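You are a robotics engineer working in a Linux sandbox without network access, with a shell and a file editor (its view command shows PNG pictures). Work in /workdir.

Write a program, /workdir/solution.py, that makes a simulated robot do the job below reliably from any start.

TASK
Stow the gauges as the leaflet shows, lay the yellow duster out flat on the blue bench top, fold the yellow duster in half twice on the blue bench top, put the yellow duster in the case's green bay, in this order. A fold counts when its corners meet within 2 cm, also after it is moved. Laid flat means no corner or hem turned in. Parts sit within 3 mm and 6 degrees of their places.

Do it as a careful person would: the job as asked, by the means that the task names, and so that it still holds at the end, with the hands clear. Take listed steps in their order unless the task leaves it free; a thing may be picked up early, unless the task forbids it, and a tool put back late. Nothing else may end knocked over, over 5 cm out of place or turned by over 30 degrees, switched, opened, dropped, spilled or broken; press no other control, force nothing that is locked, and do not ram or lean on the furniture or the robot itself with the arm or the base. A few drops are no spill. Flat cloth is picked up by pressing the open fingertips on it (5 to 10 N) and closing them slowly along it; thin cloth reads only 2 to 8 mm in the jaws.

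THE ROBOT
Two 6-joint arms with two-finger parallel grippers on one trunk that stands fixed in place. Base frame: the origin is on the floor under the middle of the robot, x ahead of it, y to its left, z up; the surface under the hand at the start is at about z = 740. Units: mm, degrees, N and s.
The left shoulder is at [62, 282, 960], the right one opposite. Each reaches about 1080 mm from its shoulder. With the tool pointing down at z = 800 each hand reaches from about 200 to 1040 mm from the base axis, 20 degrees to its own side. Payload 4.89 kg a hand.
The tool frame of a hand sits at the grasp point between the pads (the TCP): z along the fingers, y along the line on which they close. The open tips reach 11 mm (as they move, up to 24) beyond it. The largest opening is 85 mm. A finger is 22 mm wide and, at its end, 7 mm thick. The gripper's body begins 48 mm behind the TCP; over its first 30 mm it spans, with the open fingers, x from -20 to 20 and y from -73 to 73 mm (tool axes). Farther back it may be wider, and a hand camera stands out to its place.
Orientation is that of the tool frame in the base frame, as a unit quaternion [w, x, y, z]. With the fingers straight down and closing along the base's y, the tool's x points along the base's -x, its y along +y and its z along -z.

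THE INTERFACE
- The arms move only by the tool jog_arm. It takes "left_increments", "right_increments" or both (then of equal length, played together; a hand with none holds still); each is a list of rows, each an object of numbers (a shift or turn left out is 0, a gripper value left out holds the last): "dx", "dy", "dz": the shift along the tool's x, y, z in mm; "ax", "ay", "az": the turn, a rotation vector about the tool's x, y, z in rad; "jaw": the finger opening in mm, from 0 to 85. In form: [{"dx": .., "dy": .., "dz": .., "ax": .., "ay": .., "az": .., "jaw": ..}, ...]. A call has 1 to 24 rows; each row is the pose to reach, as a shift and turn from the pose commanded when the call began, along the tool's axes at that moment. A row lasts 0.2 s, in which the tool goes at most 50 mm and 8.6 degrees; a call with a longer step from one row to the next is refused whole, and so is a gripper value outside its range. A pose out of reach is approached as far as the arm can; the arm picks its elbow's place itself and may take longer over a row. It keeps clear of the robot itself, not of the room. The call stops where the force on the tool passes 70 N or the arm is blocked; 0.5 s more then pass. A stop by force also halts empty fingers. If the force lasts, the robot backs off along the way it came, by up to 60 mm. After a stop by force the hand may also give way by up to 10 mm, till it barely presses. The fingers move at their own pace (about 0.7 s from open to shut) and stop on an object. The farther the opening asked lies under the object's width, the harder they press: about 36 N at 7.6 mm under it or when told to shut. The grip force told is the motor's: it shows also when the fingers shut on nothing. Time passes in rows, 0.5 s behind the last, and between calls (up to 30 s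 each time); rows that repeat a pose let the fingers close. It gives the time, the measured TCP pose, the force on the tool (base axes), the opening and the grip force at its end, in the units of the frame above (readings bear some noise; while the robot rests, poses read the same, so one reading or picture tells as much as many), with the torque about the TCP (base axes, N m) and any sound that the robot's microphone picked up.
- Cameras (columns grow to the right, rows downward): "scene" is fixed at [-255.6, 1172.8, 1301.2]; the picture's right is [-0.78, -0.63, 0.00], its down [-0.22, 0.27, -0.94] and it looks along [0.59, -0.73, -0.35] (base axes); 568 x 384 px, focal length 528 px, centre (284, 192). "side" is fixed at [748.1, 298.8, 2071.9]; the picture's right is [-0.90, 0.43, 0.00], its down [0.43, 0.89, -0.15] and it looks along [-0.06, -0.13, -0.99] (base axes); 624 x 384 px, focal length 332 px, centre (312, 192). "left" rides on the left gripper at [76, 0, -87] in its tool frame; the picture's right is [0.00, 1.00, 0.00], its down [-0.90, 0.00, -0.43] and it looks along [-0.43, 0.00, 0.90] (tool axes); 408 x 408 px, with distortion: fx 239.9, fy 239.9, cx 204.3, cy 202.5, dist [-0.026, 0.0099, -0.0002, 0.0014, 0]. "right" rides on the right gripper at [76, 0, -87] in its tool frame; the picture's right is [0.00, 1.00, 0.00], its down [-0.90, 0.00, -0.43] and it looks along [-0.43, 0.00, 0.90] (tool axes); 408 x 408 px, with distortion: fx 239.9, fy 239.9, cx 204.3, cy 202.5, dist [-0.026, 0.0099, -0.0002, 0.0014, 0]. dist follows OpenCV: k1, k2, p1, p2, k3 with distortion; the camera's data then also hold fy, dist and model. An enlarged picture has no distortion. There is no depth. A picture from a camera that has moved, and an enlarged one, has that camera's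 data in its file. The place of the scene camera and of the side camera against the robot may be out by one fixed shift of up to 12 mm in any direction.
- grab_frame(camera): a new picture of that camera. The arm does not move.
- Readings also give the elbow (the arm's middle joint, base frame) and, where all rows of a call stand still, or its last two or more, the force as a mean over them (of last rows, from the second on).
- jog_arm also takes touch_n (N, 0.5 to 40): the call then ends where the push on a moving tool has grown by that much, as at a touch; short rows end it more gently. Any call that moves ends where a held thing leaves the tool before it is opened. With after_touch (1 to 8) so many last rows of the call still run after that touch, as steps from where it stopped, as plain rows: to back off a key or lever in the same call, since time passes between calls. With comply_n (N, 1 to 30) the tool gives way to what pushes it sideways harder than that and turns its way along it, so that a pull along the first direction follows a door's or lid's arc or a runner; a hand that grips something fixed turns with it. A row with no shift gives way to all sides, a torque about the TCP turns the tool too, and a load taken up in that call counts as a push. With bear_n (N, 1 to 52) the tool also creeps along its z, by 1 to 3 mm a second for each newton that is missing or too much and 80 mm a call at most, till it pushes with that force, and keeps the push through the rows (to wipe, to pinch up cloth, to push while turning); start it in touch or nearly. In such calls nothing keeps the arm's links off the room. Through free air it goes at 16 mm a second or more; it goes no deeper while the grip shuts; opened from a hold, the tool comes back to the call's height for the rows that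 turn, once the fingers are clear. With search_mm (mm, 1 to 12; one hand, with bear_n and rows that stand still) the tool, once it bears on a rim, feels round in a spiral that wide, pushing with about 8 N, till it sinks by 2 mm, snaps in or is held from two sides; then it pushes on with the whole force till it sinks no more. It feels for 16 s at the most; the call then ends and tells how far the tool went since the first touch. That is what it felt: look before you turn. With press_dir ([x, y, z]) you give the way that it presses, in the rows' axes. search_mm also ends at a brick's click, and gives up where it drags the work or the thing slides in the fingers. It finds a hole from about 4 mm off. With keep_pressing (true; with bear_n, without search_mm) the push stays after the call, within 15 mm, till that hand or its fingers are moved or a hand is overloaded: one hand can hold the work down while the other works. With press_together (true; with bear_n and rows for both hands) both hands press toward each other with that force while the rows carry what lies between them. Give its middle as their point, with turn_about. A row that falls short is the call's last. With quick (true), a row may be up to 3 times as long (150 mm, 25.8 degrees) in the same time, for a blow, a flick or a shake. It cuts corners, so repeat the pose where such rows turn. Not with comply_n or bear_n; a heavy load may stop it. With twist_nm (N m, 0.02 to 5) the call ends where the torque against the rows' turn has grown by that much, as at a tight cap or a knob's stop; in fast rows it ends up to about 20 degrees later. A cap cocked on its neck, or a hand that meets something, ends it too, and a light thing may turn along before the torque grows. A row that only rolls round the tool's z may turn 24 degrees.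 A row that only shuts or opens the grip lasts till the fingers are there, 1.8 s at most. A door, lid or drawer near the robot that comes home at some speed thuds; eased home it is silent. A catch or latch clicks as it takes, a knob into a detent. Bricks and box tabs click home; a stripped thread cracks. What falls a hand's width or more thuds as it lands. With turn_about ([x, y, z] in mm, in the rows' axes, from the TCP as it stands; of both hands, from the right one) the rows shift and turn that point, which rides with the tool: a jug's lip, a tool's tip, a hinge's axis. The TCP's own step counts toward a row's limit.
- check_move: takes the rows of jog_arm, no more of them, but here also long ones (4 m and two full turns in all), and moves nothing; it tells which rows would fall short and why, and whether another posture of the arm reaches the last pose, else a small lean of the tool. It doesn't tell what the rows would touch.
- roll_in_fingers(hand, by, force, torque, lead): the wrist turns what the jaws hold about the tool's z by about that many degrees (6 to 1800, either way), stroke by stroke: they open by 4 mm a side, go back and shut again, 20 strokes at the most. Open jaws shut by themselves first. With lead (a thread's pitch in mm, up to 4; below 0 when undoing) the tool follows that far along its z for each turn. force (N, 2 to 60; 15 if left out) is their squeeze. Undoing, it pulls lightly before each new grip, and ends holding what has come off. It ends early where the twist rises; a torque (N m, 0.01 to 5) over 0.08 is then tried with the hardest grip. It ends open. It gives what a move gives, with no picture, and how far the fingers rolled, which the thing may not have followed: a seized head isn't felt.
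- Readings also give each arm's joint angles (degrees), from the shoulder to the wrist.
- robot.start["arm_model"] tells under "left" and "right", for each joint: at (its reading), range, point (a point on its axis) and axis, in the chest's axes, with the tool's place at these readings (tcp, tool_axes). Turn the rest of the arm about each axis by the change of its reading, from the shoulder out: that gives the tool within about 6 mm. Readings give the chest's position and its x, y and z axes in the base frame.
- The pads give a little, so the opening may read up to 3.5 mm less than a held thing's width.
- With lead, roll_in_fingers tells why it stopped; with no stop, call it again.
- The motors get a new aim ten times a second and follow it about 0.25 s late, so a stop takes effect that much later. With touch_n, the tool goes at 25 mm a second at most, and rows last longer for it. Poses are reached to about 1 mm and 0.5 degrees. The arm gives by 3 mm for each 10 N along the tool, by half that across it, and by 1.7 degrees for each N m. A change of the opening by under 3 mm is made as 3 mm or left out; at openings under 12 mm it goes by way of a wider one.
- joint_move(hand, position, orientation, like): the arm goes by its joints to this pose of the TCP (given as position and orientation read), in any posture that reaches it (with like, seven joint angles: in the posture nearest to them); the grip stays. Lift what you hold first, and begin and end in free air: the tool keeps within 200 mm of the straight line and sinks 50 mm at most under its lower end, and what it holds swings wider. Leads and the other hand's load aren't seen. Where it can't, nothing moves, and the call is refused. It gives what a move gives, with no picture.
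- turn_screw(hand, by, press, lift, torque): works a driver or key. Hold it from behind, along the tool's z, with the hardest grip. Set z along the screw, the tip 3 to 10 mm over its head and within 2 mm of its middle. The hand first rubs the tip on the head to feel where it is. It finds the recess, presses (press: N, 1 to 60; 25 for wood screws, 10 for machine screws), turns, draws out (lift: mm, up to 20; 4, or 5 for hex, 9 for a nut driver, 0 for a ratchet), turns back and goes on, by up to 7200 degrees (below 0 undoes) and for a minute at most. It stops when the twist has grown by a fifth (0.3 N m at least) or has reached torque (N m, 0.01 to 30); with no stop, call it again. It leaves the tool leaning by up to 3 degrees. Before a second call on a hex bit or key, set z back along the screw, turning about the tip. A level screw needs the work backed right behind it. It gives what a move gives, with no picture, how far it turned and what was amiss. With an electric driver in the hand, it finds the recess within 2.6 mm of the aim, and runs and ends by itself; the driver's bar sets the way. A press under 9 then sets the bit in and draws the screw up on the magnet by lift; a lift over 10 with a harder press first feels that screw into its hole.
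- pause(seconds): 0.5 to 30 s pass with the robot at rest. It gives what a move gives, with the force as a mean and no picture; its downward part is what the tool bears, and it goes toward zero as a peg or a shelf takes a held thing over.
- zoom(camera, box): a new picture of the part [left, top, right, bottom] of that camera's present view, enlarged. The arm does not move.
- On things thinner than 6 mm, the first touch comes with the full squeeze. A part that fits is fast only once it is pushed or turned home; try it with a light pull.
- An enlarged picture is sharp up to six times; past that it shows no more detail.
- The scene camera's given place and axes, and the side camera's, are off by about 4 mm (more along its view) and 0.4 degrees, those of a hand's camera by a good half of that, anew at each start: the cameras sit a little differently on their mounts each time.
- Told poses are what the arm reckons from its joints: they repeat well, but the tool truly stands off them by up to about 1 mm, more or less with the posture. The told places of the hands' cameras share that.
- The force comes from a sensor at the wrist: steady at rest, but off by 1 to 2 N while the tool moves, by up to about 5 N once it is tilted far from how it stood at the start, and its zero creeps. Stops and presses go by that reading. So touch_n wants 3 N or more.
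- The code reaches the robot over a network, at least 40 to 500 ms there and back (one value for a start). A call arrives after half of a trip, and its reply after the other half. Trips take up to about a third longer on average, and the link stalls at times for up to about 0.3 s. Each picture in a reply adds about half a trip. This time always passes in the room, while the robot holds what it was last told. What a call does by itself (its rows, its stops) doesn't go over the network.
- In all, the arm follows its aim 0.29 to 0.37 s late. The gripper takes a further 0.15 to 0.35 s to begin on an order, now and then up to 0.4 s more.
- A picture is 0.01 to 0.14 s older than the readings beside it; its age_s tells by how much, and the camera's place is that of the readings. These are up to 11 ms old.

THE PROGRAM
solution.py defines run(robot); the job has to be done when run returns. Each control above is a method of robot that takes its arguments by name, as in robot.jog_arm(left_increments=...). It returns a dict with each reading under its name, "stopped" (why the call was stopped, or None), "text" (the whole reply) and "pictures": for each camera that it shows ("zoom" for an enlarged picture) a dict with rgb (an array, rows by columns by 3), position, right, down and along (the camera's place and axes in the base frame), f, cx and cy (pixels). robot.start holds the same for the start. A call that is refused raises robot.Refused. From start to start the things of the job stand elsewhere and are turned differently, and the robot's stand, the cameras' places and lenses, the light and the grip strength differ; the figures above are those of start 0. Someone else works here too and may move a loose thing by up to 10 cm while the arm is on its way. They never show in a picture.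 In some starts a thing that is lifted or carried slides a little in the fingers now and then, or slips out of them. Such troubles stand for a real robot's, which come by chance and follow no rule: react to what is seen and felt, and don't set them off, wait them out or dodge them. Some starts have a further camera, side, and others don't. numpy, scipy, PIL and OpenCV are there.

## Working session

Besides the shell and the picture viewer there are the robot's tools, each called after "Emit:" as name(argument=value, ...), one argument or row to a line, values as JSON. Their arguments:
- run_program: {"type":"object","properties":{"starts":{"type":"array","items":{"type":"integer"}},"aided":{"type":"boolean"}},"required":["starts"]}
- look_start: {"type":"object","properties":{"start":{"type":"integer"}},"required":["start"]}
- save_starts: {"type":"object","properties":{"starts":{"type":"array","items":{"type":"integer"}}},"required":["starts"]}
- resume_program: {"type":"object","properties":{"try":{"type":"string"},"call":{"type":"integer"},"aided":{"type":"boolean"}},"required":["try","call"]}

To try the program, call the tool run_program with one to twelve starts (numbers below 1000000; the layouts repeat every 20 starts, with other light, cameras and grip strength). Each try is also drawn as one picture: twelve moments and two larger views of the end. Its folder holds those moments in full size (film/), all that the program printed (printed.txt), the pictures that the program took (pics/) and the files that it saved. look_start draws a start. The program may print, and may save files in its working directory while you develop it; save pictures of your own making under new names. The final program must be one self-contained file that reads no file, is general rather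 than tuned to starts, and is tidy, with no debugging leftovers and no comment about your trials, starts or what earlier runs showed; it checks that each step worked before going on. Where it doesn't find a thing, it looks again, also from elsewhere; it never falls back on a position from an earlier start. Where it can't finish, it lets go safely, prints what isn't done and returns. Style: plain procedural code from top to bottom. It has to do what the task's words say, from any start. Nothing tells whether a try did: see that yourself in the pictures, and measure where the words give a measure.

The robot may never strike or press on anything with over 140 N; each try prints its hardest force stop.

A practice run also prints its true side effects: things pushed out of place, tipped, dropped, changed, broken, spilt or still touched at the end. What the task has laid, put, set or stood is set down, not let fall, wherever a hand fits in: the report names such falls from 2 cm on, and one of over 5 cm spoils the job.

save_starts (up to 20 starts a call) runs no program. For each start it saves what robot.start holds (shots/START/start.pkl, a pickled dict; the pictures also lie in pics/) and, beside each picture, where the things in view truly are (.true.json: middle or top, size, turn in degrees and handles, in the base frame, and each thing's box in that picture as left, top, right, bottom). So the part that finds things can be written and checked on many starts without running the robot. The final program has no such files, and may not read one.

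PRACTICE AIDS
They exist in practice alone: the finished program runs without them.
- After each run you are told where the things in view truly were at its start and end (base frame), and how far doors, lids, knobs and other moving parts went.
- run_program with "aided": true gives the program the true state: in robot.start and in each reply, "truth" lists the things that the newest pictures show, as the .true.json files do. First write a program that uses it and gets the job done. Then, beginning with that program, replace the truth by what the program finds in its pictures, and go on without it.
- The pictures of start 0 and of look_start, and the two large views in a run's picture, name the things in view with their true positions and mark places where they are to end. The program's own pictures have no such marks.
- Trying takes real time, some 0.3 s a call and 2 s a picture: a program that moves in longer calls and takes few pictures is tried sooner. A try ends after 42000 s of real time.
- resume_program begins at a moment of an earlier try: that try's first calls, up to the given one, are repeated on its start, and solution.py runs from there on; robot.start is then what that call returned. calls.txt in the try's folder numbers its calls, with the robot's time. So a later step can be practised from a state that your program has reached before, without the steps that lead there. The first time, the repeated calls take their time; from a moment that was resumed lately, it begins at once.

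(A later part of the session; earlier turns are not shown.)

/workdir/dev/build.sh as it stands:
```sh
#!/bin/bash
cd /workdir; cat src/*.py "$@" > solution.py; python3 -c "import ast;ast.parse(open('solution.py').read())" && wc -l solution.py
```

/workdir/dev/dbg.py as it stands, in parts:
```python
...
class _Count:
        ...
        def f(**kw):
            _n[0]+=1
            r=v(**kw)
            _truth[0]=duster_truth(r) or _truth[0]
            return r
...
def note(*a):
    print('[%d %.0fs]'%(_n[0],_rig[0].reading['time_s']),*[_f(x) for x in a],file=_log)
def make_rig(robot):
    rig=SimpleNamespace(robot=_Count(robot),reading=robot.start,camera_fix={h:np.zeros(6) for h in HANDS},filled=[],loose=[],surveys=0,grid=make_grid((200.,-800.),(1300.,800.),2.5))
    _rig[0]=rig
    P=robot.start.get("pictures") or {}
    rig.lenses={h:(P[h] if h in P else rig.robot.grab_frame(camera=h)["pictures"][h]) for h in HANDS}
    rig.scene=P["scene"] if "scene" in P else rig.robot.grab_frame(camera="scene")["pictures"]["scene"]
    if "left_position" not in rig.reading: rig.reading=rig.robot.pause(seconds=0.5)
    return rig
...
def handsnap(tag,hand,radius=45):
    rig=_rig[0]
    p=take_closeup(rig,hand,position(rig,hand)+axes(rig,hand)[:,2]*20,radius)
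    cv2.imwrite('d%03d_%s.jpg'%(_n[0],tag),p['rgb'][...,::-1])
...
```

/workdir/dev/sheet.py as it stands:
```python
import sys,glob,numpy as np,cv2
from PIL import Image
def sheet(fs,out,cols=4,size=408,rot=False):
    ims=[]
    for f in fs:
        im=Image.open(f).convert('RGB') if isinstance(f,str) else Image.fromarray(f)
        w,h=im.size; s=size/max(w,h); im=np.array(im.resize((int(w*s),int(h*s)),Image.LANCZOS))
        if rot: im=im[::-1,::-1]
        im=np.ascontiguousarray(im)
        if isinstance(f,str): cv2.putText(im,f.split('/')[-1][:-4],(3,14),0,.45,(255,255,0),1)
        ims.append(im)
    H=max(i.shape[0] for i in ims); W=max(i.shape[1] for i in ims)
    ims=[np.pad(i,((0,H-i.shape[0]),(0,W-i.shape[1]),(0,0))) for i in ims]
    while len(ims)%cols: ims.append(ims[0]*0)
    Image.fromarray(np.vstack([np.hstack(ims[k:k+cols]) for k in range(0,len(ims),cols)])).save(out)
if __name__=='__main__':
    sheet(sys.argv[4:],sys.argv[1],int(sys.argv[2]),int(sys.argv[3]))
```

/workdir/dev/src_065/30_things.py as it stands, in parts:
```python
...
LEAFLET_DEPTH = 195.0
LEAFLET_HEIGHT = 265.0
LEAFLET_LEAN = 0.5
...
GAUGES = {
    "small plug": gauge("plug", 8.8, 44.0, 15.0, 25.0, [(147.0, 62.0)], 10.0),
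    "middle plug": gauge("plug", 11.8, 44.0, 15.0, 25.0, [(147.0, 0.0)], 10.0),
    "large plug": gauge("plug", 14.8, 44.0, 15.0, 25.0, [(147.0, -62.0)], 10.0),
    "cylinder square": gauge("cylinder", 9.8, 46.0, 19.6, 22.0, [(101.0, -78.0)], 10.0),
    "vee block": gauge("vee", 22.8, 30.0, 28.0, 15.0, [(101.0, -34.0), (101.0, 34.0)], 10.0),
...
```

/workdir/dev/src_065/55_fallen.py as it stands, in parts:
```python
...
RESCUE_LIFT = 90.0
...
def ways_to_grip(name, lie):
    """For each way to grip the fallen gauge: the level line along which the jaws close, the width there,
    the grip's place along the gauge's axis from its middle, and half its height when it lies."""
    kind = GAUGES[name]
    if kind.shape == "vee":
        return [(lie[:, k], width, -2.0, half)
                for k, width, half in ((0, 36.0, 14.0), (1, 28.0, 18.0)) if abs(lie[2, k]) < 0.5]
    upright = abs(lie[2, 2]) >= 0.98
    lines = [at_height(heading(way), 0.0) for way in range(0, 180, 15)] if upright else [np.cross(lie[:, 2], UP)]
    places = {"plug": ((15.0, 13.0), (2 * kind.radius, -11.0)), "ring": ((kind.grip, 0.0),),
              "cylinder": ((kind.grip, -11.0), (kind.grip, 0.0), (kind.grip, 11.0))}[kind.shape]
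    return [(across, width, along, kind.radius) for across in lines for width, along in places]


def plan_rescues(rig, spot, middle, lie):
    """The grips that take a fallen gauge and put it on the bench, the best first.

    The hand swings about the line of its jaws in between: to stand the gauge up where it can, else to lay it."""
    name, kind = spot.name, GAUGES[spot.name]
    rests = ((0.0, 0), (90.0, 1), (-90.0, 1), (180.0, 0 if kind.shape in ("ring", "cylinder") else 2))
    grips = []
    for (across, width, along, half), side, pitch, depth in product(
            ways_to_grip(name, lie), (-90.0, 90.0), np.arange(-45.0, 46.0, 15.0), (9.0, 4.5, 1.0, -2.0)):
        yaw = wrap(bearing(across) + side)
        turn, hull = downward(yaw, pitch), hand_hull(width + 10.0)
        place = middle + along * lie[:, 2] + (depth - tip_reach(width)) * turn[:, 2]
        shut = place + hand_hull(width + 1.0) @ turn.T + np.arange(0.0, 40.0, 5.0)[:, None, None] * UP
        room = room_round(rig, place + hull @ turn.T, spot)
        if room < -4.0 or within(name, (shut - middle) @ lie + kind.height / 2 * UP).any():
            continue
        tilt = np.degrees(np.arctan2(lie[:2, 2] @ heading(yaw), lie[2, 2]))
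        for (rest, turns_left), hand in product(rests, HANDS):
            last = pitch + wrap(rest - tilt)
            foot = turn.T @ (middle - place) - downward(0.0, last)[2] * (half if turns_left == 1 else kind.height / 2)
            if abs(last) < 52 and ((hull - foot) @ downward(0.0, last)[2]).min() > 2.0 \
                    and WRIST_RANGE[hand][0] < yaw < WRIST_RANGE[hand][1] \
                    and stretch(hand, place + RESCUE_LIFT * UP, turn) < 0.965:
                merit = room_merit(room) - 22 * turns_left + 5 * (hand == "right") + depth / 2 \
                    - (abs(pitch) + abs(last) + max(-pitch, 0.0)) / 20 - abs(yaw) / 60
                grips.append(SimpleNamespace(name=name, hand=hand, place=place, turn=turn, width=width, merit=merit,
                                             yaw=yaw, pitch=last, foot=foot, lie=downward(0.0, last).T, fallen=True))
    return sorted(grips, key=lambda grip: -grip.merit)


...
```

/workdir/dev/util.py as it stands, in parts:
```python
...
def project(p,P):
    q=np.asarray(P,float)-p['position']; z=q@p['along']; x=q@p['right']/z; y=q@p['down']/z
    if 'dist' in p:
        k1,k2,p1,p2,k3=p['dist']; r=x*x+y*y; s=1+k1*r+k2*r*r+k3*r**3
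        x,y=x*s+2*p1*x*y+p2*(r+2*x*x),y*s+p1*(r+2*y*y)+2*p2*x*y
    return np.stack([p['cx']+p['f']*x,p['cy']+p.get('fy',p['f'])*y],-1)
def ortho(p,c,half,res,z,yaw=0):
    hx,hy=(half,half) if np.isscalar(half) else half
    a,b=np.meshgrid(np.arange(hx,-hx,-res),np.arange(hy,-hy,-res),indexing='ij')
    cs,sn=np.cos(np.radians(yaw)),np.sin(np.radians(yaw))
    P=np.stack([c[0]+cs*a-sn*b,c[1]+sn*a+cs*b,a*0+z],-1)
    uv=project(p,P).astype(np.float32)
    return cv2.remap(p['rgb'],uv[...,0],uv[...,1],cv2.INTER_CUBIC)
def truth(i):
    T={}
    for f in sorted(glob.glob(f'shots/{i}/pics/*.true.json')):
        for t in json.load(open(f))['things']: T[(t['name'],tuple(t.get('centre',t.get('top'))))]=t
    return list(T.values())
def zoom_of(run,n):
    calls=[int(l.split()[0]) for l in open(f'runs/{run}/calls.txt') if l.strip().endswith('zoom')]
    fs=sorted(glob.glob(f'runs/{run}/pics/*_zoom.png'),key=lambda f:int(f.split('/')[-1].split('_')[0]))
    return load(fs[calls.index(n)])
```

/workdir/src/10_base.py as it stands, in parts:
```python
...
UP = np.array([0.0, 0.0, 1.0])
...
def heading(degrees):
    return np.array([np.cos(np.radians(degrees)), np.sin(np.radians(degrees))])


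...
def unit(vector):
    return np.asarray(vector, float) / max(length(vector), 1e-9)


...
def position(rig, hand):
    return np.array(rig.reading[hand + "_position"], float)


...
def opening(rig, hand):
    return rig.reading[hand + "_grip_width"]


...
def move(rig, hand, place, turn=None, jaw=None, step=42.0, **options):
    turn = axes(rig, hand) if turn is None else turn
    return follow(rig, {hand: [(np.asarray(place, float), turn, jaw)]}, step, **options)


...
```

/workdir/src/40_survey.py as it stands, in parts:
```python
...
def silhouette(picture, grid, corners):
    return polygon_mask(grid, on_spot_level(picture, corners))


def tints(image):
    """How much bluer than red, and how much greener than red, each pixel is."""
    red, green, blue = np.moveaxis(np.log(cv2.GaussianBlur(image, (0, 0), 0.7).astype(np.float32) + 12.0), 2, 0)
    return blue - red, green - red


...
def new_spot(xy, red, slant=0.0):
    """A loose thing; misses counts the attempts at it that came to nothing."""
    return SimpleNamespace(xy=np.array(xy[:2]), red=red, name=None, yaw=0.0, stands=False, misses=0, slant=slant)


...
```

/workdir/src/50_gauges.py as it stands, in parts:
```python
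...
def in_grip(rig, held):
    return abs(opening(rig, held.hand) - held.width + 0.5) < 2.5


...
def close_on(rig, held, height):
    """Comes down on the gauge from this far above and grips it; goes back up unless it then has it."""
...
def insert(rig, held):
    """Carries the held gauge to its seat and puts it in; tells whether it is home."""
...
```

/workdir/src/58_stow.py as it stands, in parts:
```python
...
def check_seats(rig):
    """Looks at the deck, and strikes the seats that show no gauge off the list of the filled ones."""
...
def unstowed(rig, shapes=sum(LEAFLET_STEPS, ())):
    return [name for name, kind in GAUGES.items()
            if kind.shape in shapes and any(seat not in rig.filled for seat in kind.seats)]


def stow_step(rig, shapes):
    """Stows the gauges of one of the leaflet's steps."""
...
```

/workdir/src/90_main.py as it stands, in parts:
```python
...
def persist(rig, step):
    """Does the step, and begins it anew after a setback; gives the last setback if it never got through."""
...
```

```bash
cd /workdir && python3 - <<'E'
import sys; sys.path.insert(0,'dev')
from util import *
fs=sorted(glob.glob('runs/072_start326/pics/*.png'),key=lambda f:int(f.split('/')[-1].split('_')[0]))
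print([l for l in open('runs/072_start326/calls.txt') if 'jog' not in l][25:60].__repr__()[:900])
ims=[]
P=np.array([830.,-214.,752.])
import os
sel=[zoom_of('072_start326',n) for n in (67,288,293)]
for p in sel:
    im=cv2.resize(p['rgb'],(408,408)).copy(); u,v=project(p,P)*408/p['rgb'].shape[0]; cv2.circle(im,(int(u),int(v)),30,(0,255,0),1); ims.append(im)
Image.fromarray(np.hstack(ims)).save('v/a.png')
E
sed -n '/^def odd_patches/,$p' src/40_survey.py
```

```text
['66 101.6 s zoom\n', '67 102.2 s zoom\n', '69 104.9 s zoom\n', '73 110.7 s zoom\n', '76 114.7 s zoom\n', '77 115.2 s zoom\n', '83 127.0 s zoom\n', '87 133.5 s zoom\n', '90 138.5 s zoom\n', '91 139.0 s zoom\n', '98 153.1 s grab_frame\n', '99 153.6 s grab_frame\n', '101 156.7 s grab_frame\n', '102 157.2 s grab_frame\n', '104 159.6 s grab_frame\n', '105 160.0 s grab_frame\n', '107 163.9 s grab_frame\n', '108 164.4 s grab_frame\n', '110 167.5 s grab_frame\n', '111 168.0 s grab_frame\n', '113 170.2 s grab_frame\n', '114 170.7 s grab_frame\n', '116 176.8 s grab_frame\n', '117 177.3 s grab_frame\n', '119 179.5 s grab_frame\n', '120 180.0 s grab_frame\n', '122 182.5 s grab_frame\n', '123 183.0 s grab_frame\n', '125 186.1 s grab_frame\n', '126 186.6 s grab_frame\n', '128 188.9 s grab_frame\n', '129 189.4 s grab_frame\n', '131 191.6 s grab_frame\n', '132 192.1 s grab_frame\n', '134 197.9 s grab_f
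def odd_patches(rig, picture, grid):
    """Where the picture shows something that is neither bench, case, leaflet, duster nor stowed gauge,
    where that is red, and where the picture reaches; all on the plane at SPOT_LEVEL."""
    image, seen = from_above(picture, grid, SPOT_LEVEL)
    eye = picture["position"]
    box = np.array([at_height(corner, BENCH + top) for corner in case_corners(rig, 3.0) for top in (0.0, BAY_WALL)])
    case, known = silhouette(picture, grid, box), silhouette(picture, grid, leaflet_corners(rig, 8.0))
    for xy, radius, top in on_deck(rig):
        known |= silhouette(picture, grid, np.vstack([arc(radius + 3.0, BENCH + z, xy)[:, :3] for z in (DECK, top)]))
    known |= distance_to(grid, distance_to(grid, ndimage.binary_opening(is_yellow(image), iterations=3)) > 30) > 24
    beneath = eye[:2] + (grid.xy - eye[:2]) * (eye[2] - BENCH) / (eye[2] - SPOT_LEVEL)
    usable = seen & ~known & read_grid(rig.grid, rig.open_bench, beneath)
    blueness, greenness = tints(image)
    bare, wooden = usable & ~case, case & seen & is_wooden(image)
    filled = np.where(bare, blueness, np.median(blueness[bare]) if bare.any() else 0.6)
    usual = cv2.medianBlur(np.clip(filled * 160, 0, 255).astype(np.uint8), int(45 / grid.cell) * 2 + 1) / 160.0
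    if wooden.any():
        wooden = blueness < max(np.median(blueness[wooden]) + 0.3, -0.25)
    red = usable & (greenness < -0.6)
    bare_case = case & ndimage.binary_dilation(wooden | is_green(image), iterations=2)
    odd = red | usable & (blueness < 0.55 * usual - 0.03) & ~bare_case
    odd = ndimage.binary_closing(ndimage.binary_opening(odd), iterations=int(round(3 / grid.cell)))
    return ndimage.binary_opening(ndimage.binary_fill_holes(odd), iterations=int(round(3 / grid.cell))), red, seen


def spot_gauges(rig, picture, grid):
    """The small loose things that the picture shows on the bench or on the case."""
    odd, red, seen = odd_patches(rig, picture, grid)
    eye = picture["position"]
    labels, count = ndimage.label(odd)
    border = distance_to(grid, ~seen) < 3 * grid.cell
    spots = []
    for label in range(1, count + 1):
        blob = labels == label
        area = blob.sum() * grid.cell ** 2
        if 110 < area < 4500 and np.ptp(grid.xy[blob], axis=0).max() < 95 and not (blob & border).any():
            is_red = (blob & red).sum() * grid.cell ** 2 > 70
            middle = grid.xy[blob & red if is_red else blob].mean(0)
            height = BENCH + (38.0 if is_red else 16.0 if area > 800 else 30.0)
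            middle = eye[:2] + (middle - eye[:2]) * (eye[2] - height) / (eye[2] - SPOT_LEVEL)
            spots.append(new_spot(middle, is_red, length(middle - eye[:2]) / (eye[2] - SPOT_LEVEL)))
            spots[-1].misses = int(read_grid(rig.grid, rig.duster_area, middle))
    return spots


def merge_spots(spots):
    """One spot for each thing: the one seen most nearly from above."""
    kept = []
    for spot in sorted(spots, key=lambda spot: spot.slant):
        twins = [known for known in kept if length(spot.xy - known.xy) < 27]
        if twins:
            twins[0].red |= spot.red
        else:
            kept.append(spot)
    return kept


def read_survey(rig, pictures):
    """Finds the bench, the case, the leaflet and the loose things in the pictures; tells whether it did."""
    if not map_bench(rig, [from_above(picture, rig.grid, BENCH) for picture in pictures]):
        return False
    case = spot_case(rig, [from_above(picture, rig.grid, BENCH + DECK) for picture in pictures])
    if case is None:
        return False
    rig.case = case
    leaflet = spot_leaflet(rig)
    if leaflet is None:
        return False
    rig.leaflet = leaflet
    grid = make_grid((280.0, -680.0), (1100.0, 680.0), 1.5)
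    rig.loose = merge_spots([spot for picture in pictures for spot in spot_gauges(rig, picture, grid)])
    return True


def survey(rig, shift):
    """Looks the bench over with both hands' cameras; shift moves the points of view."""
    lift(rig, HANDS, 1060.0)
    jaws = {hand: None if gripping(rig, hand) else 85.0 for hand in HANDS}
    rows = ((470.0, 10.0), (610.0, 5.0), (745.0, -3.0))
    pictures = []
    for (x, pitch), sides in [(row, (450, -130)) for row in rows] + [(row, (130, -430)) for row in rows[::-1]]:
        turn = downward(0.0, pitch)
        follow(rig, {hand: [(np.array([x - abs(shift) / 2, y + shift, 1160.0]) - turn @ CAMERA_AT, turn, jaws[hand])]
                     for hand, y in zip(HANDS, sides)})
        pictures += [take_frame(rig, hand) for hand in HANDS]
    return read_survey(rig, pictures)


def identify(picture, spot):
    """Fits the gauges' outlines round the spot; gives the name and pose of the one that fits, or None."""
    field = edge_field(picture, 1.3)
    best = (0.0, None, None)
    for name, kind in GAUGES.items():
        if (kind.shape == "plug") != spot.red:
            continue
        turns = kind.shape == "vee"
        _, pose = search(picture, field, lambda pose: standing_outline(picture, name, pose), spot.xy, 14.0,
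                         1.0 if turns else 0.5, np.arange(0.0, 180.0, 4.0) if turns else [0.0])
        outline = gauge_outline(name, bearing(picture["position"][:2] - pose[:2]) - pose[2])
        pose, _ = refine([picture], lambda x: [(picture, placed(outline, x * [1, 1, turns]))], pose, (3.0, 1.5))
        score = match(picture, field, placed(outline, pose))[0]
        if score > best[0]:
            best = (score, name, pose)
    note("identify", spot.xy, best)
    if best[0] <= 0.73: show("unknown", picture)  # DEBUG
    return best[1:] if best[0] > 0.73 else None
```

View /workdir/v/a.png

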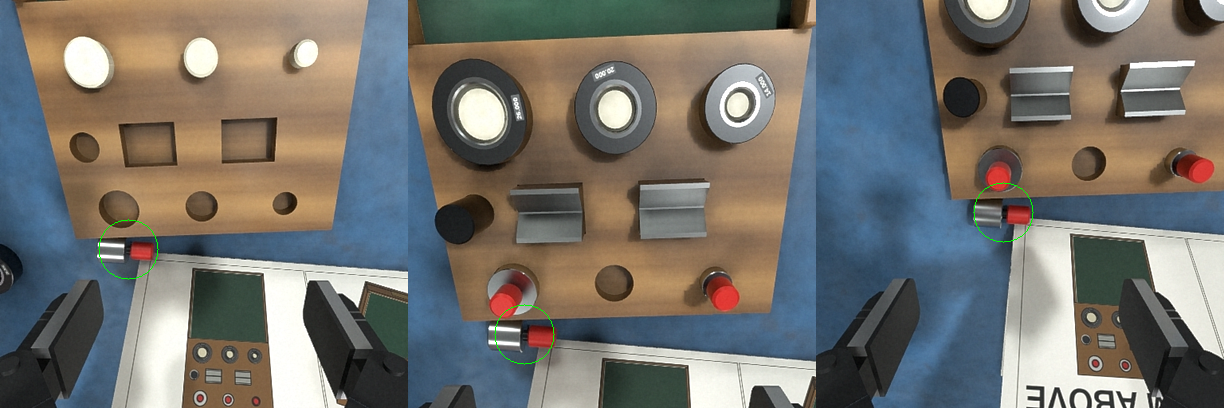

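```bash
cd /workdir && cat src/45_room.py; grep -h -A14 "^def leaflet_corners\|^def spot_leaflet" src/*.py; sed -n '/^def hover_over/,/^def plan_gr/p;/^def close_on/,/^def take_gauge/p;/^def set_down/,/^def insert/p' src/50_gauges.py | head -130; grep -n "plug\"" src/30_things.py | head; grep -n "^[A-Z_, ]* = " src/30_things.py
```

```text
# ---------------------------------------------------------------- keeping clear

def hand_hull(jaw):
    """Points on the outside of the hand at this opening, in the tool's frame."""
    sections = ((0, 11, 0), (0, 11, 7), (12, 11, 0), (12, 11, 8),
                (25, 11, 11), (36, 14, 22), (50, 18, 36), (75, 20, 45))
    points = [(x * wide, side * (jaw / 2 + out), tip_reach(jaw) - back)
              for back, wide, out in sections for x in (-1, 0, 1) for side in (-1, 1)]
    return np.array(points + [(x, y, -95.0) for x in (-45, 60, 100) for y in (-45, 0, 45)] + [(-45, 0, -200.0)], float)


def room_round(rig, points, apart_from=None):
    """The least gap between the points and whatever stands as high as they are."""
    xy, height = points[:, :2], points[:, 2] - BENCH
    outside, in_bay, on_top = case_gaps(rig, xy)
    obstacles = [(-99.0, 0.0), (outside, BAY_FLOOR), (np.maximum(outside, in_bay), DECK),
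                 (np.max([outside, in_bay, on_top], axis=0), BAY_WALL + 2.0)]
    posts = [(spot.xy, GAUGES[spot.name].radius, GAUGES[spot.name].height) if spot.stands
             else (spot.xy, 17.0 if spot.red else 24.0, 46.0) for spot in rig.loose if spot is not apart_from]
    obstacles += [(np.hypot(*(xy - middle).T) - radius, top + 3.0) for middle, radius, top in posts + on_deck(rig)]
    gaps = [np.where(height < top + 0.8, gap, 99.0) for gap, top in obstacles]
    return float(np.min(gaps + [leaflet_gaps(rig, points)]))


def room_merit(room):
    """What a gap is worth in the choice of a grip: its first millimetres count most."""
    return 3 * min(room, 4.0) + min(room, 12.0)


def round_the_leaflet(rig, start, end, jaw):
    """Places to pass on the way between two poses, so that the hand and its load keep off the leaflet."""
    hull = np.vstack([hand_hull(jaw), [(x, y, 50.0) for x in (-20, 20) for y in (-20, 20)]])
    shares = np.linspace(0.0, 1.0, 21)[:, None, None]
    way = (1 - shares) * (start[0] + hull @ start[1].T) + shares * (end[0] + hull @ end[1].T)
    gaps = leaflet_gaps(rig, way).min(1)
    if gaps.min() > min(20.0, gaps[0], gaps[-1]) - 1.0:
        return []
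    ahead = at_height(heading(rig.leaflet[2]), 0.0)
    return [place - max((place[:2] - rig.leaflet[:2]) @ ahead[:2] + 55.0, 0.0) * ahead for place in (start[0], end[0])]


def travel(rig, hand, place, turn, jaw=None, step=42.0):
    """Goes to the pose by way of the higher of its height and the present one; tells what stopped it."""
    here, frame = position(rig, hand), axes(rig, hand)
    level = max(place[2], min(here[2], place[2] + 60.0))
    start = in_reach(hand, at_height(here, max(here[2], level)), frame)
    end = in_reach(hand, at_height(place, level), turn)
    passes = round_the_leaflet(rig, (start, frame), (end, turn), max(opening(rig, hand), jaw or 0.0))
    route = [(start, frame, None)] if start[2] > here[2] + 10 else []
    route += [(point, lie, jaw) for point, lie in zip(passes, (frame, turn))]
    route += [(end, turn, jaw)] if level > place[2] + 10 else []
    return follow(rig, {hand: route + [(place, turn, jaw)]}, step)


def insist(stopped):
    if stopped:
        raise Stuck("an arm did not get through: " + stopped)


def park(rig, hand):
    """Takes a hand up and back to its own side; tells what stopped it."""
    place = np.array([470.0, 1.1 * ARM_BASE[hand][1], 1040.0])
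    if length(position(rig, hand) - place) < 15:
        return None
    lift(rig, [hand], 880.0)
    return travel(rig, hand, place, downward())


def go_to(rig, hand, place, turn, jaw=None):
    """Like travel, with the other hand out of the way, for a way that has to be free."""
    insist(park(rig, other(hand)))
    insist(travel(rig, hand, place, turn, jaw))


def leaflet_corners(rig, margin):
    """The corners of the leaflet's stand and of its upper edge; its pose is the middle of its lower edge."""
    top = LEAFLET_LEAN * LEAFLET_HEIGHT
    section = ((-margin / 2, 0.0), (LEAFLET_DEPTH + margin, 0.0), (top - margin, LEAFLET_HEIGHT + margin))
    corners = np.array([(x, side * (LEAFLET_HALF + margin), z) for x, z in section for side in (-1, 1)])
    return corners @ spin(UP, rig.leaflet[2]).T + at_height(rig.leaflet, BENCH)


def leaflet_gaps(rig, points):
    """How far each of the points is from the leaflet."""
    x, y, z = np.moveaxis((points - at_height(rig.leaflet, BENCH)) @ spin(UP, rig.leaflet[2]), -1, 0)
    before_face = 0.9 * (LEAFLET_LEAN * z - x)
    return np.max([before_face, x - LEAFLET_DEPTH, np.abs(y) - LEAFLET_HALF, z - LEAFLET_HEIGHT], axis=0)


--
def spot_leaflet(rig):
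    """The leaflet's pose (x, y, yaw), from the bench that it covers, or None."""
    grid = rig.grid
    covered = ndimage.binary_closing(rig.covered & ~polygon_mask(grid, case_corners(rig, 8.0)), iterations=2)
    edge = near_edge(grid, largest(ndimage.binary_opening(covered, np.ones((16, 16)))))
    if len(edge) < 110:
        return None
    yaw = np.median([bearing(after - before) for before, after in zip(edge, edge[80:])]) - 90.0
    depth = edge @ heading(yaw)
    across = edge[np.abs(depth - np.median(depth)) < 10] @ heading(yaw + 90.0)
    middle = (across.min() + across.max()) / 2
    return np.r_[(np.median(depth) - 4.0) * heading(yaw) + middle * heading(yaw + 90.0), yaw]


def new_spot(xy, red, slant=0.0):
def hover_over(rig, xy):
    """Brings a hand's camera as nearly over this point as it goes; gives that hand."""
    options = [(length((back, side)) + 90.0 * (hand == "left"), hand, at_height(xy + (-back, side), BENCH + 140.0))
               for hand in HANDS for back in np.arange(0.0, 301.0, 15.0) for side in (0.0, -30.0, 30.0)]
    hull = hand_hull(85.0) @ downward().T
    for _, hand, place in sorted(options, key=lambda option: option[0]):
        if stretch(hand, place, downward()) < 0.965 and leaflet_gaps(rig, place + hull).min() > 18:
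            go_to(rig, hand, place, downward(), 85.0)
            return hand
    return None


def forget(rig, spot):
    rig.loose = [known for known in rig.loose if known is not spot]


def inspect(rig, spot):
    """Looks closely at a loose thing and at what lies round it; tells whether it is there."""
    hand = hover_over(rig, spot.xy)
    for radius in (75.0, 150.0) if hand else ():
        picture = take_closeup(rig, hand, at_height(spot.xy, BENCH + 20), radius)
        seen = spot_gauges(rig, picture, make_grid(spot.xy - radius, spot.xy + radius, 1.0))
        rest = [known for known in rig.loose if known is not spot]
        fresh = [new for new in seen if all(length(new.xy - known.xy) > 20 for known in rest)]
        fresh.sort(key=lambda new: length(new.xy - spot.xy))
        rig.loose += fresh[1:]
        if not fresh:
            continue
        elsewhere = length(fresh[0].xy - spot.xy) > 25
        spot.xy, spot.red = fresh[0].xy, fresh[0].red
        if elsewhere or radius > 75.0:
            hand = hover_over(rig, spot.xy) or hand
            picture = take_closeup(rig, hand, at_height(spot.xy, BENCH + 20), 75.0)
        found = case_gaps(rig, spot.xy)[0] > 0 and identify(picture, spot)
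        spot.stands = bool(found) and found[0] in unstowed(rig)
        if spot.stands:
            spot.name, spot.xy, spot.yaw = found[0], found[1][:2], found[1][2]
        return True
    note("nothing at", spot.xy)
    return False


def in_grip(rig, held):
    return abs(opening(rig, held.hand) - held.width + 0.5) < 2.5


def see_held(rig, held, play):
    """Measures how the gauge sits in the fingers, and tells whether it shows there.

    One that seems to have moved across them by more than play has slid along them."""
    kind, hand = GAUGES[held.name], held.hand
    origin, frame = position(rig, hand), axes(rig, hand)
    picture = take_closeup(rig, hand, origin + frame @ (held.foot + held.lie[:, 2] * (kind.height - 8.0)), 42.0)
    model = moved(gauge_outline(held.name, bearing(held.lie.T @ (CAMERA_AT - held.foot))), held.lie, held.foot)
    model = model[(np.abs(model[:, 1]) < held.width / 2 - 1.2) | (model[:, 0] > 16)]
    field = edge_field(picture, 2.0)

    def shifted(shift):
        return moved(model, frame, origin + frame @ shift)

    def fitted(forward, down, stiffness):
        shifts = np.stack(np.meshgrid(forward, np.arange(-3.0, 3.1, 0.5), down), -1).reshape(-1, 3)
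        start = shifts[match(picture, field, shifted(np.zeros(3)), shifts @ frame.T).argmax()]
        return refine([picture], lambda shift: [(picture, shifted(shift))], start, (6.0, 4.0, 2.5), stiffness)[0]

    shift = fitted(np.arange(-8.0, 8.1, 0.4), 0.0, (0.02, 0.02, 50.0))
    if abs(shift[0]) > play:
        note("  rigid", shift)
        shift = fitted(0.0, np.arange(-12.0, 14.1, 0.5), (50.0, 0.02, 0.02))
        show("held", picture, shifted(shift))
    score = match(picture, field, shifted(shift))[0]
    note("held", held.name, "w", opening(rig, hand), shift, score)
    if score > 0.45:
        held.foot = held.foot + shift
    return score > 0.45


def close_on(rig, held, height):
def close_on(rig, held, height):
    """Comes down on the gauge from this far above and grips it; goes back up unless it then has it."""
    """Comes down on the gauge from this far above and grips it; goes back up unless it then has it."""
    hand, above = held.hand, held.place + height * UP
    hand, above = held.hand, held.place + height * UP
    go_to(rig, hand, above, held.turn, held.width + 10.0)
    go_to(rig, hand, above, held.turn, held.width + 10.0)
    move(rig, hand, held.place, held.turn, step=5.0, touch_n=4.0)
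    move(rig, hand, held.place, held.turn, step=5.0, touch_n=4.0)
    if position(rig, hand)[2] < held.place[2] + 3.0:
    if position(rig, hand)[2] < held.place[2] + 3.0:
        set_jaws(rig, [hand], held.width - 9.0)
        set_jaws(rig, [hand], held.width - 9.0)
        if in_grip(rig, held):
        if in_grip(rig, held):
            return True
            return True
    note("GRIP FAILED", opening(rig, hand), position(rig, hand) - held.place, rig.reading["stopped"])
    note("GRIP FAILED", opening(rig, hand), position(rig, hand) - held.place, rig.reading["stopped"])
    set_jaws(rig, [hand], held.width + 10.0)
    set_jaws(rig, [hand], held.width + 10.0)
    move(rig, hand, above, held.turn)
    move(rig, hand, above, held.turn)
    return False
    return False




def take_gauge(rig, spot):
def take_gauge(rig, spot):
    """Grips the standing gauge and lifts it; gives what is held, or None."""
    held = plan_grip(rig, spot)
    note("grip", spot.name, held and (held.hand, held.yaw, held.pitch, held.width, held.merit))
    if held is None or not close_on(rig, held, 54.0 - GAUGES[spot.name].tips):
        return None
    origin, frame = position(rig, held.hand), axes(rig, held.hand)
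    held.foot = frame.T @ (at_height(spot.xy, BENCH) - origin) * [1, 0, 1]
    held.lie = frame.T @ spin(UP, held.yaw + 90.0 * (held.width > GAUGES[held.name].grip))
    held.direct &= see_held(rig, held, 99.0)
    forget(rig, spot)
    move(rig, held.hand, origin + CARRY * UP, held.turn, step=25.0)
    return held


def pose_for(held, foot, wanted=None):
    """The tool's pose that stands the held gauge upright on this point; a vee block lies along the wanted bearing."""
    yaw = bearing((downward(0.0, held.pitch) @ held.lie)[:, 0])
    if wanted is not None and GAUGES[held.name].shape == "vee":
        favoured = np.copysign(30.0, held.yaw)
        yaw += favoured + wrap(wanted - yaw - favoured, 180.0)
    turn = spin(UP, yaw) @ held.lie.T
24:    "small plug": gauge("plug", 8.8, 44.0, 15.0, 25.0, [(147.0, 62.0)], 10.0),
25:    "middle plug": gauge("plug", 11.8, 44.0, 15.0, 25.0, [(147.0, 0.0)], 10.0),
26:    "large plug": gauge("plug", 14.8, 44.0, 15.0, 25.0, [(147.0, -62.0)], 10.0),
33:LEAFLET_STEPS = (("plug",), ("cylinder", "vee"), ("ring",))
43:    if kind.shape == "plug":
4:DECK = 22.0
5:CASE_HALF = np.array([170.0, 100.0])
6:BAY_MIDDLE = np.array([-71.5, 0.0])
7:BAY_HALF = 91.0
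8:BAY_FLOOR = 10.0
9:BAY_WALL = 31.0
10:PEG_TOP = 35.0
11:LEAFLET_HALF = 210.0
12:LEAFLET_DEPTH = 195.0
13:LEAFLET_HEIGHT = 265.0
14:LEAFLET_LEAN = 0.5
15:CORNER_SIGNS = ((1, 1), (1, -1), (-1, -1), (-1, 1))
23:GAUGES = {
33:LEAFLET_STEPS = (("plug",), ("cylinder", "vee"), ("ring",))
```

```bash
cd /workdir && sed -n '/^def pose_for/,/^def push/p' src/50_gauges.py | sed -n '9,75p'; sed -n '/^def set_down/,/^$/p' src/50_gauges.py | head -30; grep -n "open_bench\|rig.covered" src/*.py; grep -h "leaflet" shots/6/pics/*.true.json | head -0; python3 - <<'E'
import sys; sys.path.insert(0,'dev')
from util import *
print([t for t in truth(6) if 'leaflet' in t['name']][:1])
p=zoom_of('072_start326',293); print(p['position'])
im=ortho(p,[830,-205],50,.25,752.)
Image.fromarray(im).save('v/a.png')
E
```

```text
def let_go(rig, held):
    set_jaws(rig, [held.hand], held.width + 7.0)
    lift(rig, [held.hand], BENCH + 100.0)


def free_pose(rig, held):
    """The tool's pose that puts the held gauge on a bare place of the bench, within easy reach."""
    grid, hand = rig.grid, held.hand
    gap = distance_to(grid, ~rig.bench | rig.duster_area | polygon_mask(grid, case_corners(rig))
                      | polygon_mask(grid, leaflet_corners(rig, 0.0)[:, :2]))
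    for spot in rig.loose:
        gap = np.minimum(gap, np.linalg.norm(grid.xy - spot.xy, axis=2) - 24.0)
    reach = {each: np.linalg.norm(grid.xy - ARM_BASE[each], axis=2) for each in HANDS}
    beyond = np.abs(reach[hand] - 580.0) - 100.0 if held.fallen else np.maximum(reach[hand], reach["right"]) - 850.0
    way = np.linalg.norm(grid.xy - position(rig, hand)[:2], axis=2)
    merit = np.minimum(gap, 70.0) - np.maximum(beyond, 0.0) - 0.03 * way
    places = grid.xy[::6, ::6].reshape(-1, 2)[np.argsort(-merit[::6, ::6].ravel())[:200]]
    poses = [pose_for(held, at_height(xy, BENCH)) for xy in places]
    return max(poses, key=lambda pose: min(room_round(rig, pose[0] + hand_hull(held.width + 7.0) @ pose[1].T), 12.0))


def set_down(rig, held):
    """Puts the held gauge down on a free place; notes where it is, also if it fell on the way."""
    hand = held.hand
    if in_grip(rig, held):
        place, turn = free_pose(rig, held)
        if not travel(rig, hand, place + CARRY * UP, turn, step=35.0):
            move(rig, hand, place + 20.0 * UP, turn)
    foot = position(rig, hand) + axes(rig, hand) @ held.foot
    if in_grip(rig, held):
        move(rig, hand, position(rig, hand) - (foot[2] - BENCH + 10.0) * UP, step=2.5, touch_n=4.0)
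    note("set down" if in_grip(rig, held) else "LOST", held.name, foot, position(rig, hand)[2], opening(rig, hand), rig.reading["stopped"])
    rig.loose.append(new_spot(foot, GAUGES[held.name].shape == "plug"))
    rig.loose[-1].name = held.name
    let_go(rig, held)


def sight_seat(rig, held, seat):
    """Holds the gauge over the deck and measures both; tells whether it did."""
    for span in (4.0, 12.0):
        lookout = seat if held.width == GAUGES["vee block"].grip else (max(seat[0], 125.0), seat[1])
        place, turn = pose_for(held, at_height(on_case(rig, lookout), BENCH + CARRY), rig.case[2] + 90.0)
        if travel(rig, "right", place, turn, step=35.0) or not in_grip(rig, held) or not see_held(rig, held, 1.4):
            return False
        picture = take_closeup(rig, "right", at_height(place + 60.0 * turn[:, 0], BENCH + DECK), 95.0)
        pose = fit_case(rig, picture, span, 0.7, held.foot[2])
        if pose is not None:
            rig.case = pose
            return True
        if span < 12.0:
            find_everything(rig)
    return False


def insert(rig, held):
    """Carries the held gauge to its seat and puts it in; tells whether it is home."""
    kind = GAUGES[held.name]
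    seat = next(seat for seat in kind.seats if seat not in rig.filled)
    for _ in range(2):
        if not in_grip(rig, held) or not sight_seat(rig, held, seat):
            break
        home, turn = pose_for(held, at_height(on_case(rig, seat), BENCH + kind.foot), rig.case[2] + 90.0)
        above, entry = at_height(home, position(rig, "right")[2]), home + 16.0 * UP
        if follow(rig, {"right": [(above, turn, None), (entry, turn, None)]}, 20.0):
            note("ENTRY", rig.reading["stopped"], position(rig, "right") - entry)
def set_down(rig, held):
    """Puts the held gauge down on a free place; notes where it is, also if it fell on the way."""
    hand = held.hand
    if in_grip(rig, held):
        place, turn = free_pose(rig, held)
        if not travel(rig, hand, place + CARRY * UP, turn, step=35.0):
            move(rig, hand, place + 20.0 * UP, turn)
    foot = position(rig, hand) + axes(rig, hand) @ held.foot
    if in_grip(rig, held):
        move(rig, hand, position(rig, hand) - (foot[2] - BENCH + 10.0) * UP, step=2.5, touch_n=4.0)
    note("set down" if in_grip(rig, held) else "LOST", held.name, foot, position(rig, hand)[2], opening(rig, hand), rig.reading["stopped"])
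    rig.loose.append(new_spot(foot, GAUGES[held.name].shape == "plug"))
    rig.loose[-1].name = held.name
    let_go(rig, held)

src/40_survey.py:122:    rig.open_bench = distance_to(grid, ~rig.bench) > 6
src/40_survey.py:125:    rig.covered = rig.bench & (blue < 0.2) & (yellow == 0) & np.any([seen for _, seen in views], axis=0)
src/40_survey.py:146:    covered = ndimage.binary_closing(rig.covered & ~polygon_mask(grid, case_corners(rig, 8.0)), iterations=2)
src/40_survey.py:173:    usable = seen & ~known & read_grid(rig.grid, rig.open_bench, beneath)
[{'name': 'leaflet', 'centre': [947.0, -3.0, 873.0], 'size': [420.0, 193.0, 265.0], 'yaw': -96.0, 'tilt': 0, 'foot_top_z': [740.0, 1005.0], 'box': [163, 258, 362, 384]}]
[ 744.6 -199.4  966.3]
```

View /workdir/v/a.png

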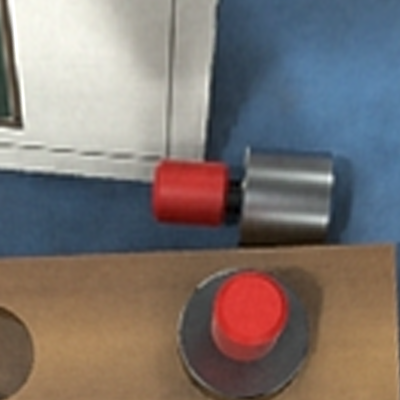

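```bash
cd /workdir && python3 - <<'E'
def sub(f,a,b):
    s=open(f).read(); assert s.count(a)==1,(f,a,s.count(a)); open(f,'w').write(s.replace(a,b))
import glob
f=[f for f in glob.glob('src/*.py') if 'def leaflet_corners' in open(f).read()][0]
sub(f,'''def leaflet_corners(rig, margin):
    """The corners of the leaflet's stand and of its upper edge; its pose is the middle of its lower edge."""
    top = LEAFLET_LEAN * LEAFLET_HEIGHT
    section = ((-margin / 2, 0.0), (LEAFLET_DEPTH + margin, 0.0), (top - margin, LEAFLET_HEIGHT + margin))''',
'''def leaflet_corners(rig, margin, low=0.0):
    """The corners of the leaflet and its stand above the height low; its pose is the middle of its lower edge."""
    section = ((LEAFLET_LEAN * low - margin / 2, low), (LEAFLET_DEPTH + margin, low),
               (LEAFLET_LEAN * LEAFLET_HEIGHT - margin, LEAFLET_HEIGHT + margin))''')
f='src/40_survey.py'
sub(f,"case, known = silhouette(picture, grid, box), silhouette(picture, grid, leaflet_corners(rig, 8.0))","case, known = silhouette(picture, grid, box), silhouette(picture, grid, leaflet_corners(rig, 8.0, 24.0))")
sub(f,'''    blueness, greenness = tints(image)
    bare, wooden''','''    blueness, greenness = tints(image)
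    red = usable & (greenness < -0.6)
    usable &= ~silhouette(picture, grid, leaflet_corners(rig, 8.0))
    bare, wooden''')
sub(f,'''    red = usable & (greenness < -0.6)
    bare_case''','''    bare_case''')
f='src/55_fallen.py'
sub(f,'''    return [(across, width, along, kind.radius) for across in lines for width, along in places]
''','''    endwise = [(lie[:, 2], kind.height, 0.0, kind.radius)] if kind.shape != "ring" and abs(lie[2, 2]) < 0.3 else []
    return [(across, width, along, kind.radius) for across in lines for width, along in places] + endwise
''')
sub(f,'''        tilt = np.degrees(np.arctan2(lie[:2, 2] @ heading(yaw), lie[2, 2]))
''','''        tilt = 90.0 + pitch if width == kind.height else np.degrees(np.arctan2(lie[:2, 2] @ heading(yaw), lie[2, 2]))
''')
E
sed -n 17,33p src/30_things.py; grep "calibration" runs/072_start326/log.txt; cat > dev/r_326.py <<'E'
import re
def run(robot):
    rig=make_rig(robot); rig.front=402.5; rig.leaflet=np.array([853.,5.5,-5.]); rig.case=np.array([641.2,-156.9,2.2])
    rig.filled=[s for n,k in GAUGES.items() for s in k.seats if n!='middle plug']
    note(persist(rig,find_everything))
    note([(s.xy,s.red) for s in rig.loose])
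    stow_step(rig,("plug",)); check_seats(rig); note(unstowed(rig))
E
dev/build.sh dev/dbg.py dev/r_326.py
```

```text
def gauge(shape, radius, height, grip, tips, seats, foot):
    """grip: width in the jaws; tips: their height on it; foot: height of its underside when stowed."""
    return SimpleNamespace(shape=shape, radius=radius, height=height, grip=grip, tips=tips, seats=seats, foot=foot)


GAUGES = {
    "small plug": gauge("plug", 8.8, 44.0, 15.0, 25.0, [(147.0, 62.0)], 10.0),
    "middle plug": gauge("plug", 11.8, 44.0, 15.0, 25.0, [(147.0, 0.0)], 10.0),
    "large plug": gauge("plug", 14.8, 44.0, 15.0, 25.0, [(147.0, -62.0)], 10.0),
    "cylinder square": gauge("cylinder", 9.8, 46.0, 19.6, 22.0, [(101.0, -78.0)], 10.0),
    "vee block": gauge("vee", 22.8, 30.0, 28.0, 15.0, [(101.0, -34.0), (101.0, 34.0)], 10.0),
    "small ring": gauge("ring", 17.0, 16.0, 34.0, 3.5, [(52.0, 64.0)], DECK),
    "middle ring": gauge("ring", 20.0, 16.0, 40.0, 3.5, [(52.0, 4.0)], DECK),
    "large ring": gauge("ring", 23.0, 16.0, 46.0, 3.5, [(52.0, -62.0)], DECK),
}
LEAFLET_STEPS = (("plug",), ("cylinder", "vee"), ("ring",))
[28 41s] calibration [ 641.19 -156.83    2.23    1.32   -0.48   -2.56    0.1    -0.     -0.01] 1.0
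2022 solution.py
```

Emit:
resume_program(
  try="072_start326",
  call=288,
)

```text
start 326: the program ran to its end; ended at 919 s after 287 calls; force stops 0; side effects: none; picture: runs/073_start326/film.png
truly, at the start (base frame, mm): small setting ring middle [756.0, -338.0, 748.0], turned -141.0 degrees; small master plug middle [690.0, 47.0, 762.0], turned 13.0 degrees; middle setting ring middle [591.0, -418.0, 748.0], turned -70.0 degrees; middle master plug middle [766.0, 48.0, 762.0], turned 90.0 degrees; large setting ring middle [851.0, -337.0, 748.0], turned -168.0 degrees; large master plug middle [568.0, 29.0, 762.0], turned -10.0 degrees; small vee block middle [626.0, 14.0, 755.0], turned 18.0 degrees; small vee block middle [656.0, 128.0, 755.0], turned -72.0 degrees; cylinder square middle [688.0, 181.0, 763.0], turned 135.0 degrees; yellow duster middle [630.0, 411.0, 754.0], its own corners [[686.0, 475.0, 741.0], [710.0, 356.0, 746.0], [607.0, 268.0, 741.0], [510.0, 503.0, 741.0]], 45% lying open; blue bench top top [750.0, 40.0, 740.0], turned -90.0 degrees; case's green bay top [570.0, -160.0, 750.0], turned -88.0 degrees; wooden case middle [641.0, -157.0, 757.0], turned -88.0 degrees; leaflet middle [947.0, -3.0, 873.0], turned -96.0 degrees
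truly, at the end (base frame, mm): small setting ring middle [691.0, -91.0, 770.0], turned -142.0 degrees; small master plug middle [785.0, -89.0, 772.0], turned 13.0 degrees; middle setting ring middle [693.0, -151.0, 770.0], turned -70.0 degrees; middle master plug middle [838.0, -219.0, 752.0], turned 56.0 degrees; large setting ring middle [696.0, -217.0, 770.0], turned -171.0 degrees; large master plug middle [791.0, -213.0, 772.0], turned -10.0 degrees; small vee block middle [741.0, -119.0, 765.0], turned 92.0 degrees; small vee block middle [744.0, -187.0, 765.0], turned -88.0 degrees; cylinder square middle [745.0, -231.0, 773.0], turned 106.0 degrees; yellow duster middle [630.0, 411.0, 754.0], its own corners [[686.0, 475.0, 741.0], [710.0, 356.0, 746.0], [607.0, 268.0, 741.0], [510.0, 503.0, 741.0]], 45% lying open; blue bench top top [750.0, 40.0, 740.0], turned -90.0 degrees; case's green bay top [570.0, -160.0, 750.0], turned -88.0 degrees; wooden case middle [641.0, -157.0, 757.0], turned -88.0 degrees; leaflet middle [957.0, -2.0, 873.0], turned -93.0 degrees
```

```bash
cd /workdir && grep -v "seat \|check" runs/073_start326/log.txt | cut -c1-170 | head -40; ls runs/073_start326/*.jpg | head -20 | xargs -n1 basename | tr '\n' ' '; python3 dev/sheet.py v/a.png 4 320 $(ls runs/073_start326/d*fallen.jpg | head -4)
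```

```text
[25 489s] case [ 639.85 -159.5     2.39] 0.71 156
[27 493s] case [ 643.39 -159.      2.24] 0.58 206
[29 496s] case [ 642.79 -155.25    1.94] 0.82 154
[29 496s] calibration [ 641.21 -157.53    2.53    0.86   -1.35   -2.65   -0.11    0.14   -0.27] 0.81
[29 496s] survey 402.5 [ 641.21 -157.53    2.53] [854.6    5.47  -5.  ] 3
[29 496s] None
[29 496s] [(array([ 827.06, -198.17]), np.True_), (array([715.63, 409.29]), np.False_), (array([ 829.45, -234.22]), np.False_)]
[31 500s] identify [ 821.01 -200.84] 0.33 small plug [ 821.85 -200.53    0.  ]
[39 509s] fallen middle plug 0.53 [ 830.25 -213.84  751.52] [ 0.09  0.99 -0.05]
[39 509s] rescue None
[41 512s] identify [ 821.54 -202.38] 0.37 small plug [ 821.35 -201.19    0.  ]
[49 521s] fallen middle plug 0.52 [ 830.26 -213.64  751.59] [ 0.08  1.   -0.05]
[49 521s] rescue None
[68 545s] survey 402.5 [ 641.75 -154.61    2.79] [854.08   5.44  -4.29] 2
[71 555s] identify [ 821.27 -200.39] 0.34 small plug [ 821.88 -200.02    0.  ]
[79 563s] fallen middle plug 0.52 [ 830.35 -213.45  751.42] [ 0.09  1.   -0.04]
[80 563s] rescue right -5.3 0.0 0.0 44.0 -14.78
[84 576s] LOST middle plug [ 830.19 -212.88  829.29] 858.5 33.2 stopped in row 5 (right hand): the held thing left the tool; the commanded 
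[87 580s] identify [ 820.8  -212.98] 0.39 small plug [ 819.76 -213.51    0.  ]
[95 588s] fallen middle plug 0.63 [ 837.72 -218.98  751.55] [-0.82  0.57 -0.01]
[96 588s] rescue right -34.66 30.0 -29.57 23.6 -35.66
[98 597s] GRIP FAILED 33.5 [ 0.11 -0.09 29.86] stopped in row 14 (right hand): the force on the tool changed by as much as
[102 603s] identify [ 820.9  -213.11] 0.34 middle plug [ 825.66 -213.67    0.  ]
[110 611s] fallen middle plug 0.62 [ 837.63 -218.97  751.56] [-0.82  0.57  0.01]
[111 611s] rescue right -34.69 30.0 -30.6 23.6 -35.65
[113 620s] GRIP FAILED 33.5 [-0.2  -0.39 20.95] stopped in row 16 (right hand): the force on the tool changed by as much as
[134 645s] survey 402.5 [ 641.68 -156.23    2.49] [860.43   3.92  -2.15] 2
[137 655s] identify [ 820.65 -212.84] 0.42 small plug [ 817.95 -213.41    0.  ]
[145 664s] fallen middle plug 0.62 [ 837.75 -219.02  751.42] [-0.83  0.56 -0.  ]
[146 664s] rescue right 145.92 45.0 -45.1 23.6 -0.37
[148 677s] GRIP FAILED 33.5 [ 0.51 -0.18 14.14] stopped in row 18 (right hand): the force on the tool changed by as much as
[152 684s] identify [ 820.81 -213.5 ] 0.35 small plug [ 820.22 -214.12    0.  ]
[160 696s] fallen middle plug 0.62 [ 837.85 -219.16  751.29] [-0.83  0.56 -0.  ]
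[161 696s] rescue right 145.64 45.0 -45.08 23.6 -1.27
[163 708s] GRIP FAILED 33.5 [-0.31 -0.57 14.38] stopped in row 18 (right hand): the force on the tool changed by as much as
[184 734s] survey 402.5 [ 641.53 -154.95    2.94] [860.74   3.96  -2.15] 2
[187 743s] identify [ 820.76 -212.81] 0.41 small plug [ 817.57 -213.25    0.  ]
[195 752s] fallen middle plug 0.62 [ 837.72 -218.89  751.7 ] [-0.82  0.57 -0.  ]
[196 752s] rescue right 145.45 45.0 -45.03 23.6 0.88
[198 764s] GRIP FAILED 34.0 [-0.2   0.34 14.78] stopped in row 18 (right hand): the force on the tool changed by as much as
d031_unknown.jpg d039_fallen.jpg d041_unknown.jpg d049_fallen.jpg d071_unknown.jpg d079_fallen.jpg d087_unknown.jpg d095_fallen.jpg d102_unknown.jpg d110_fallen.jpg d137_unknown.jpg d145_fallen.jpg d152_unknown.jpg d160_fallen.jpg d187_unknown.jpg d195_fallen.jpg d202_unknown.jpg d210_fallen.jpg d237_unknown.jpg d245_fallen.jpg 
```

View /workdir/v/a.png

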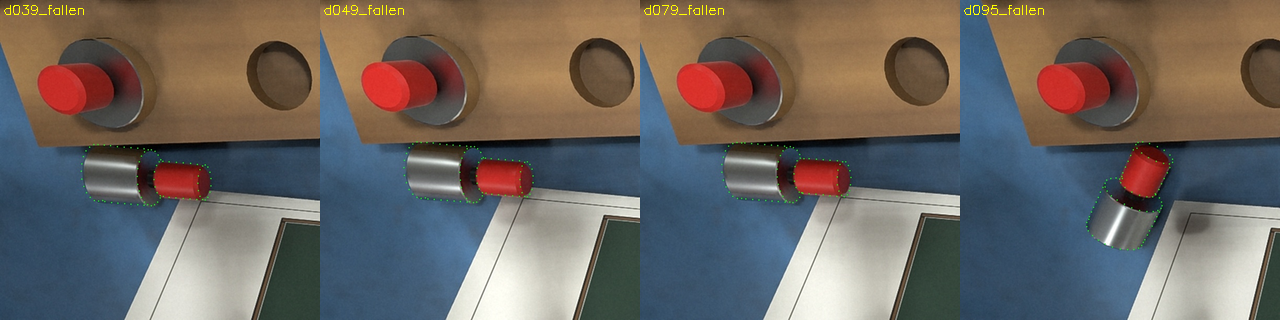

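```bash
cd /workdir && cat > dev/r_326.py <<'E'
def run(robot):
    rig=make_rig(robot); rig.front=402.5; rig.leaflet=np.array([854.08,5.44,-4.29]); rig.case=np.array([641.75,-154.61,2.79])
    rig.filled=[s for n,k in GAUGES.items() for s in k.seats if n!='middle plug']
    spot=new_spot(np.array([830.35,-213.45]),True); spot.name='middle plug'; rig.loose=[spot]
    z=unit([0.09,1.,-0.04]); x=unit(np.cross(z,UP)); lie=np.array([x,np.cross(z,x),z]).T
    grips=plan_rescues(rig,spot,np.array([830.35,-213.45,751.42]),lie)
    for g in grips[:5]: note(g.hand,g.yaw,g.pitch,g.width,g.merit,g.place)
    held=grips[0]
    note(close_on(rig,held,RESCUE_LIFT),opening(rig,'right'),position(rig,'right'))
    handsnap('a','right')
    for path in ((0,0,15),(0,-60,15),(0,-90,15),(0,-90,90),(0,-90,15),(0,-90,90),(0,-150,90),(0,-90,90),(0,-90,15)):
        note(path,move(rig,'right',held.place+path,held.turn,step=25.),opening(rig,'right'))
        if path[2]==90 or path[1]==0: handsnap('b','right')
        if not in_grip(rig,held): break
E
dev/build.sh dev/dbg.py dev/r_326.py; grep -n "^7[89] \|^36[5-8] " runs/073_start326/calls.txt; head -2 runs/073_start326/calls.txt
```

```text
2029 solution.py
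78:78 117.1 s jog_arm
79:79 120.4 s jog_arm
365:365 561.3 s zoom
366:366 563.2 s jog_arm
367:367 563.5 s zoom
368:368 565.9 s check_move
1 0.2 s grab_frame
2 0.7 s grab_frame
```

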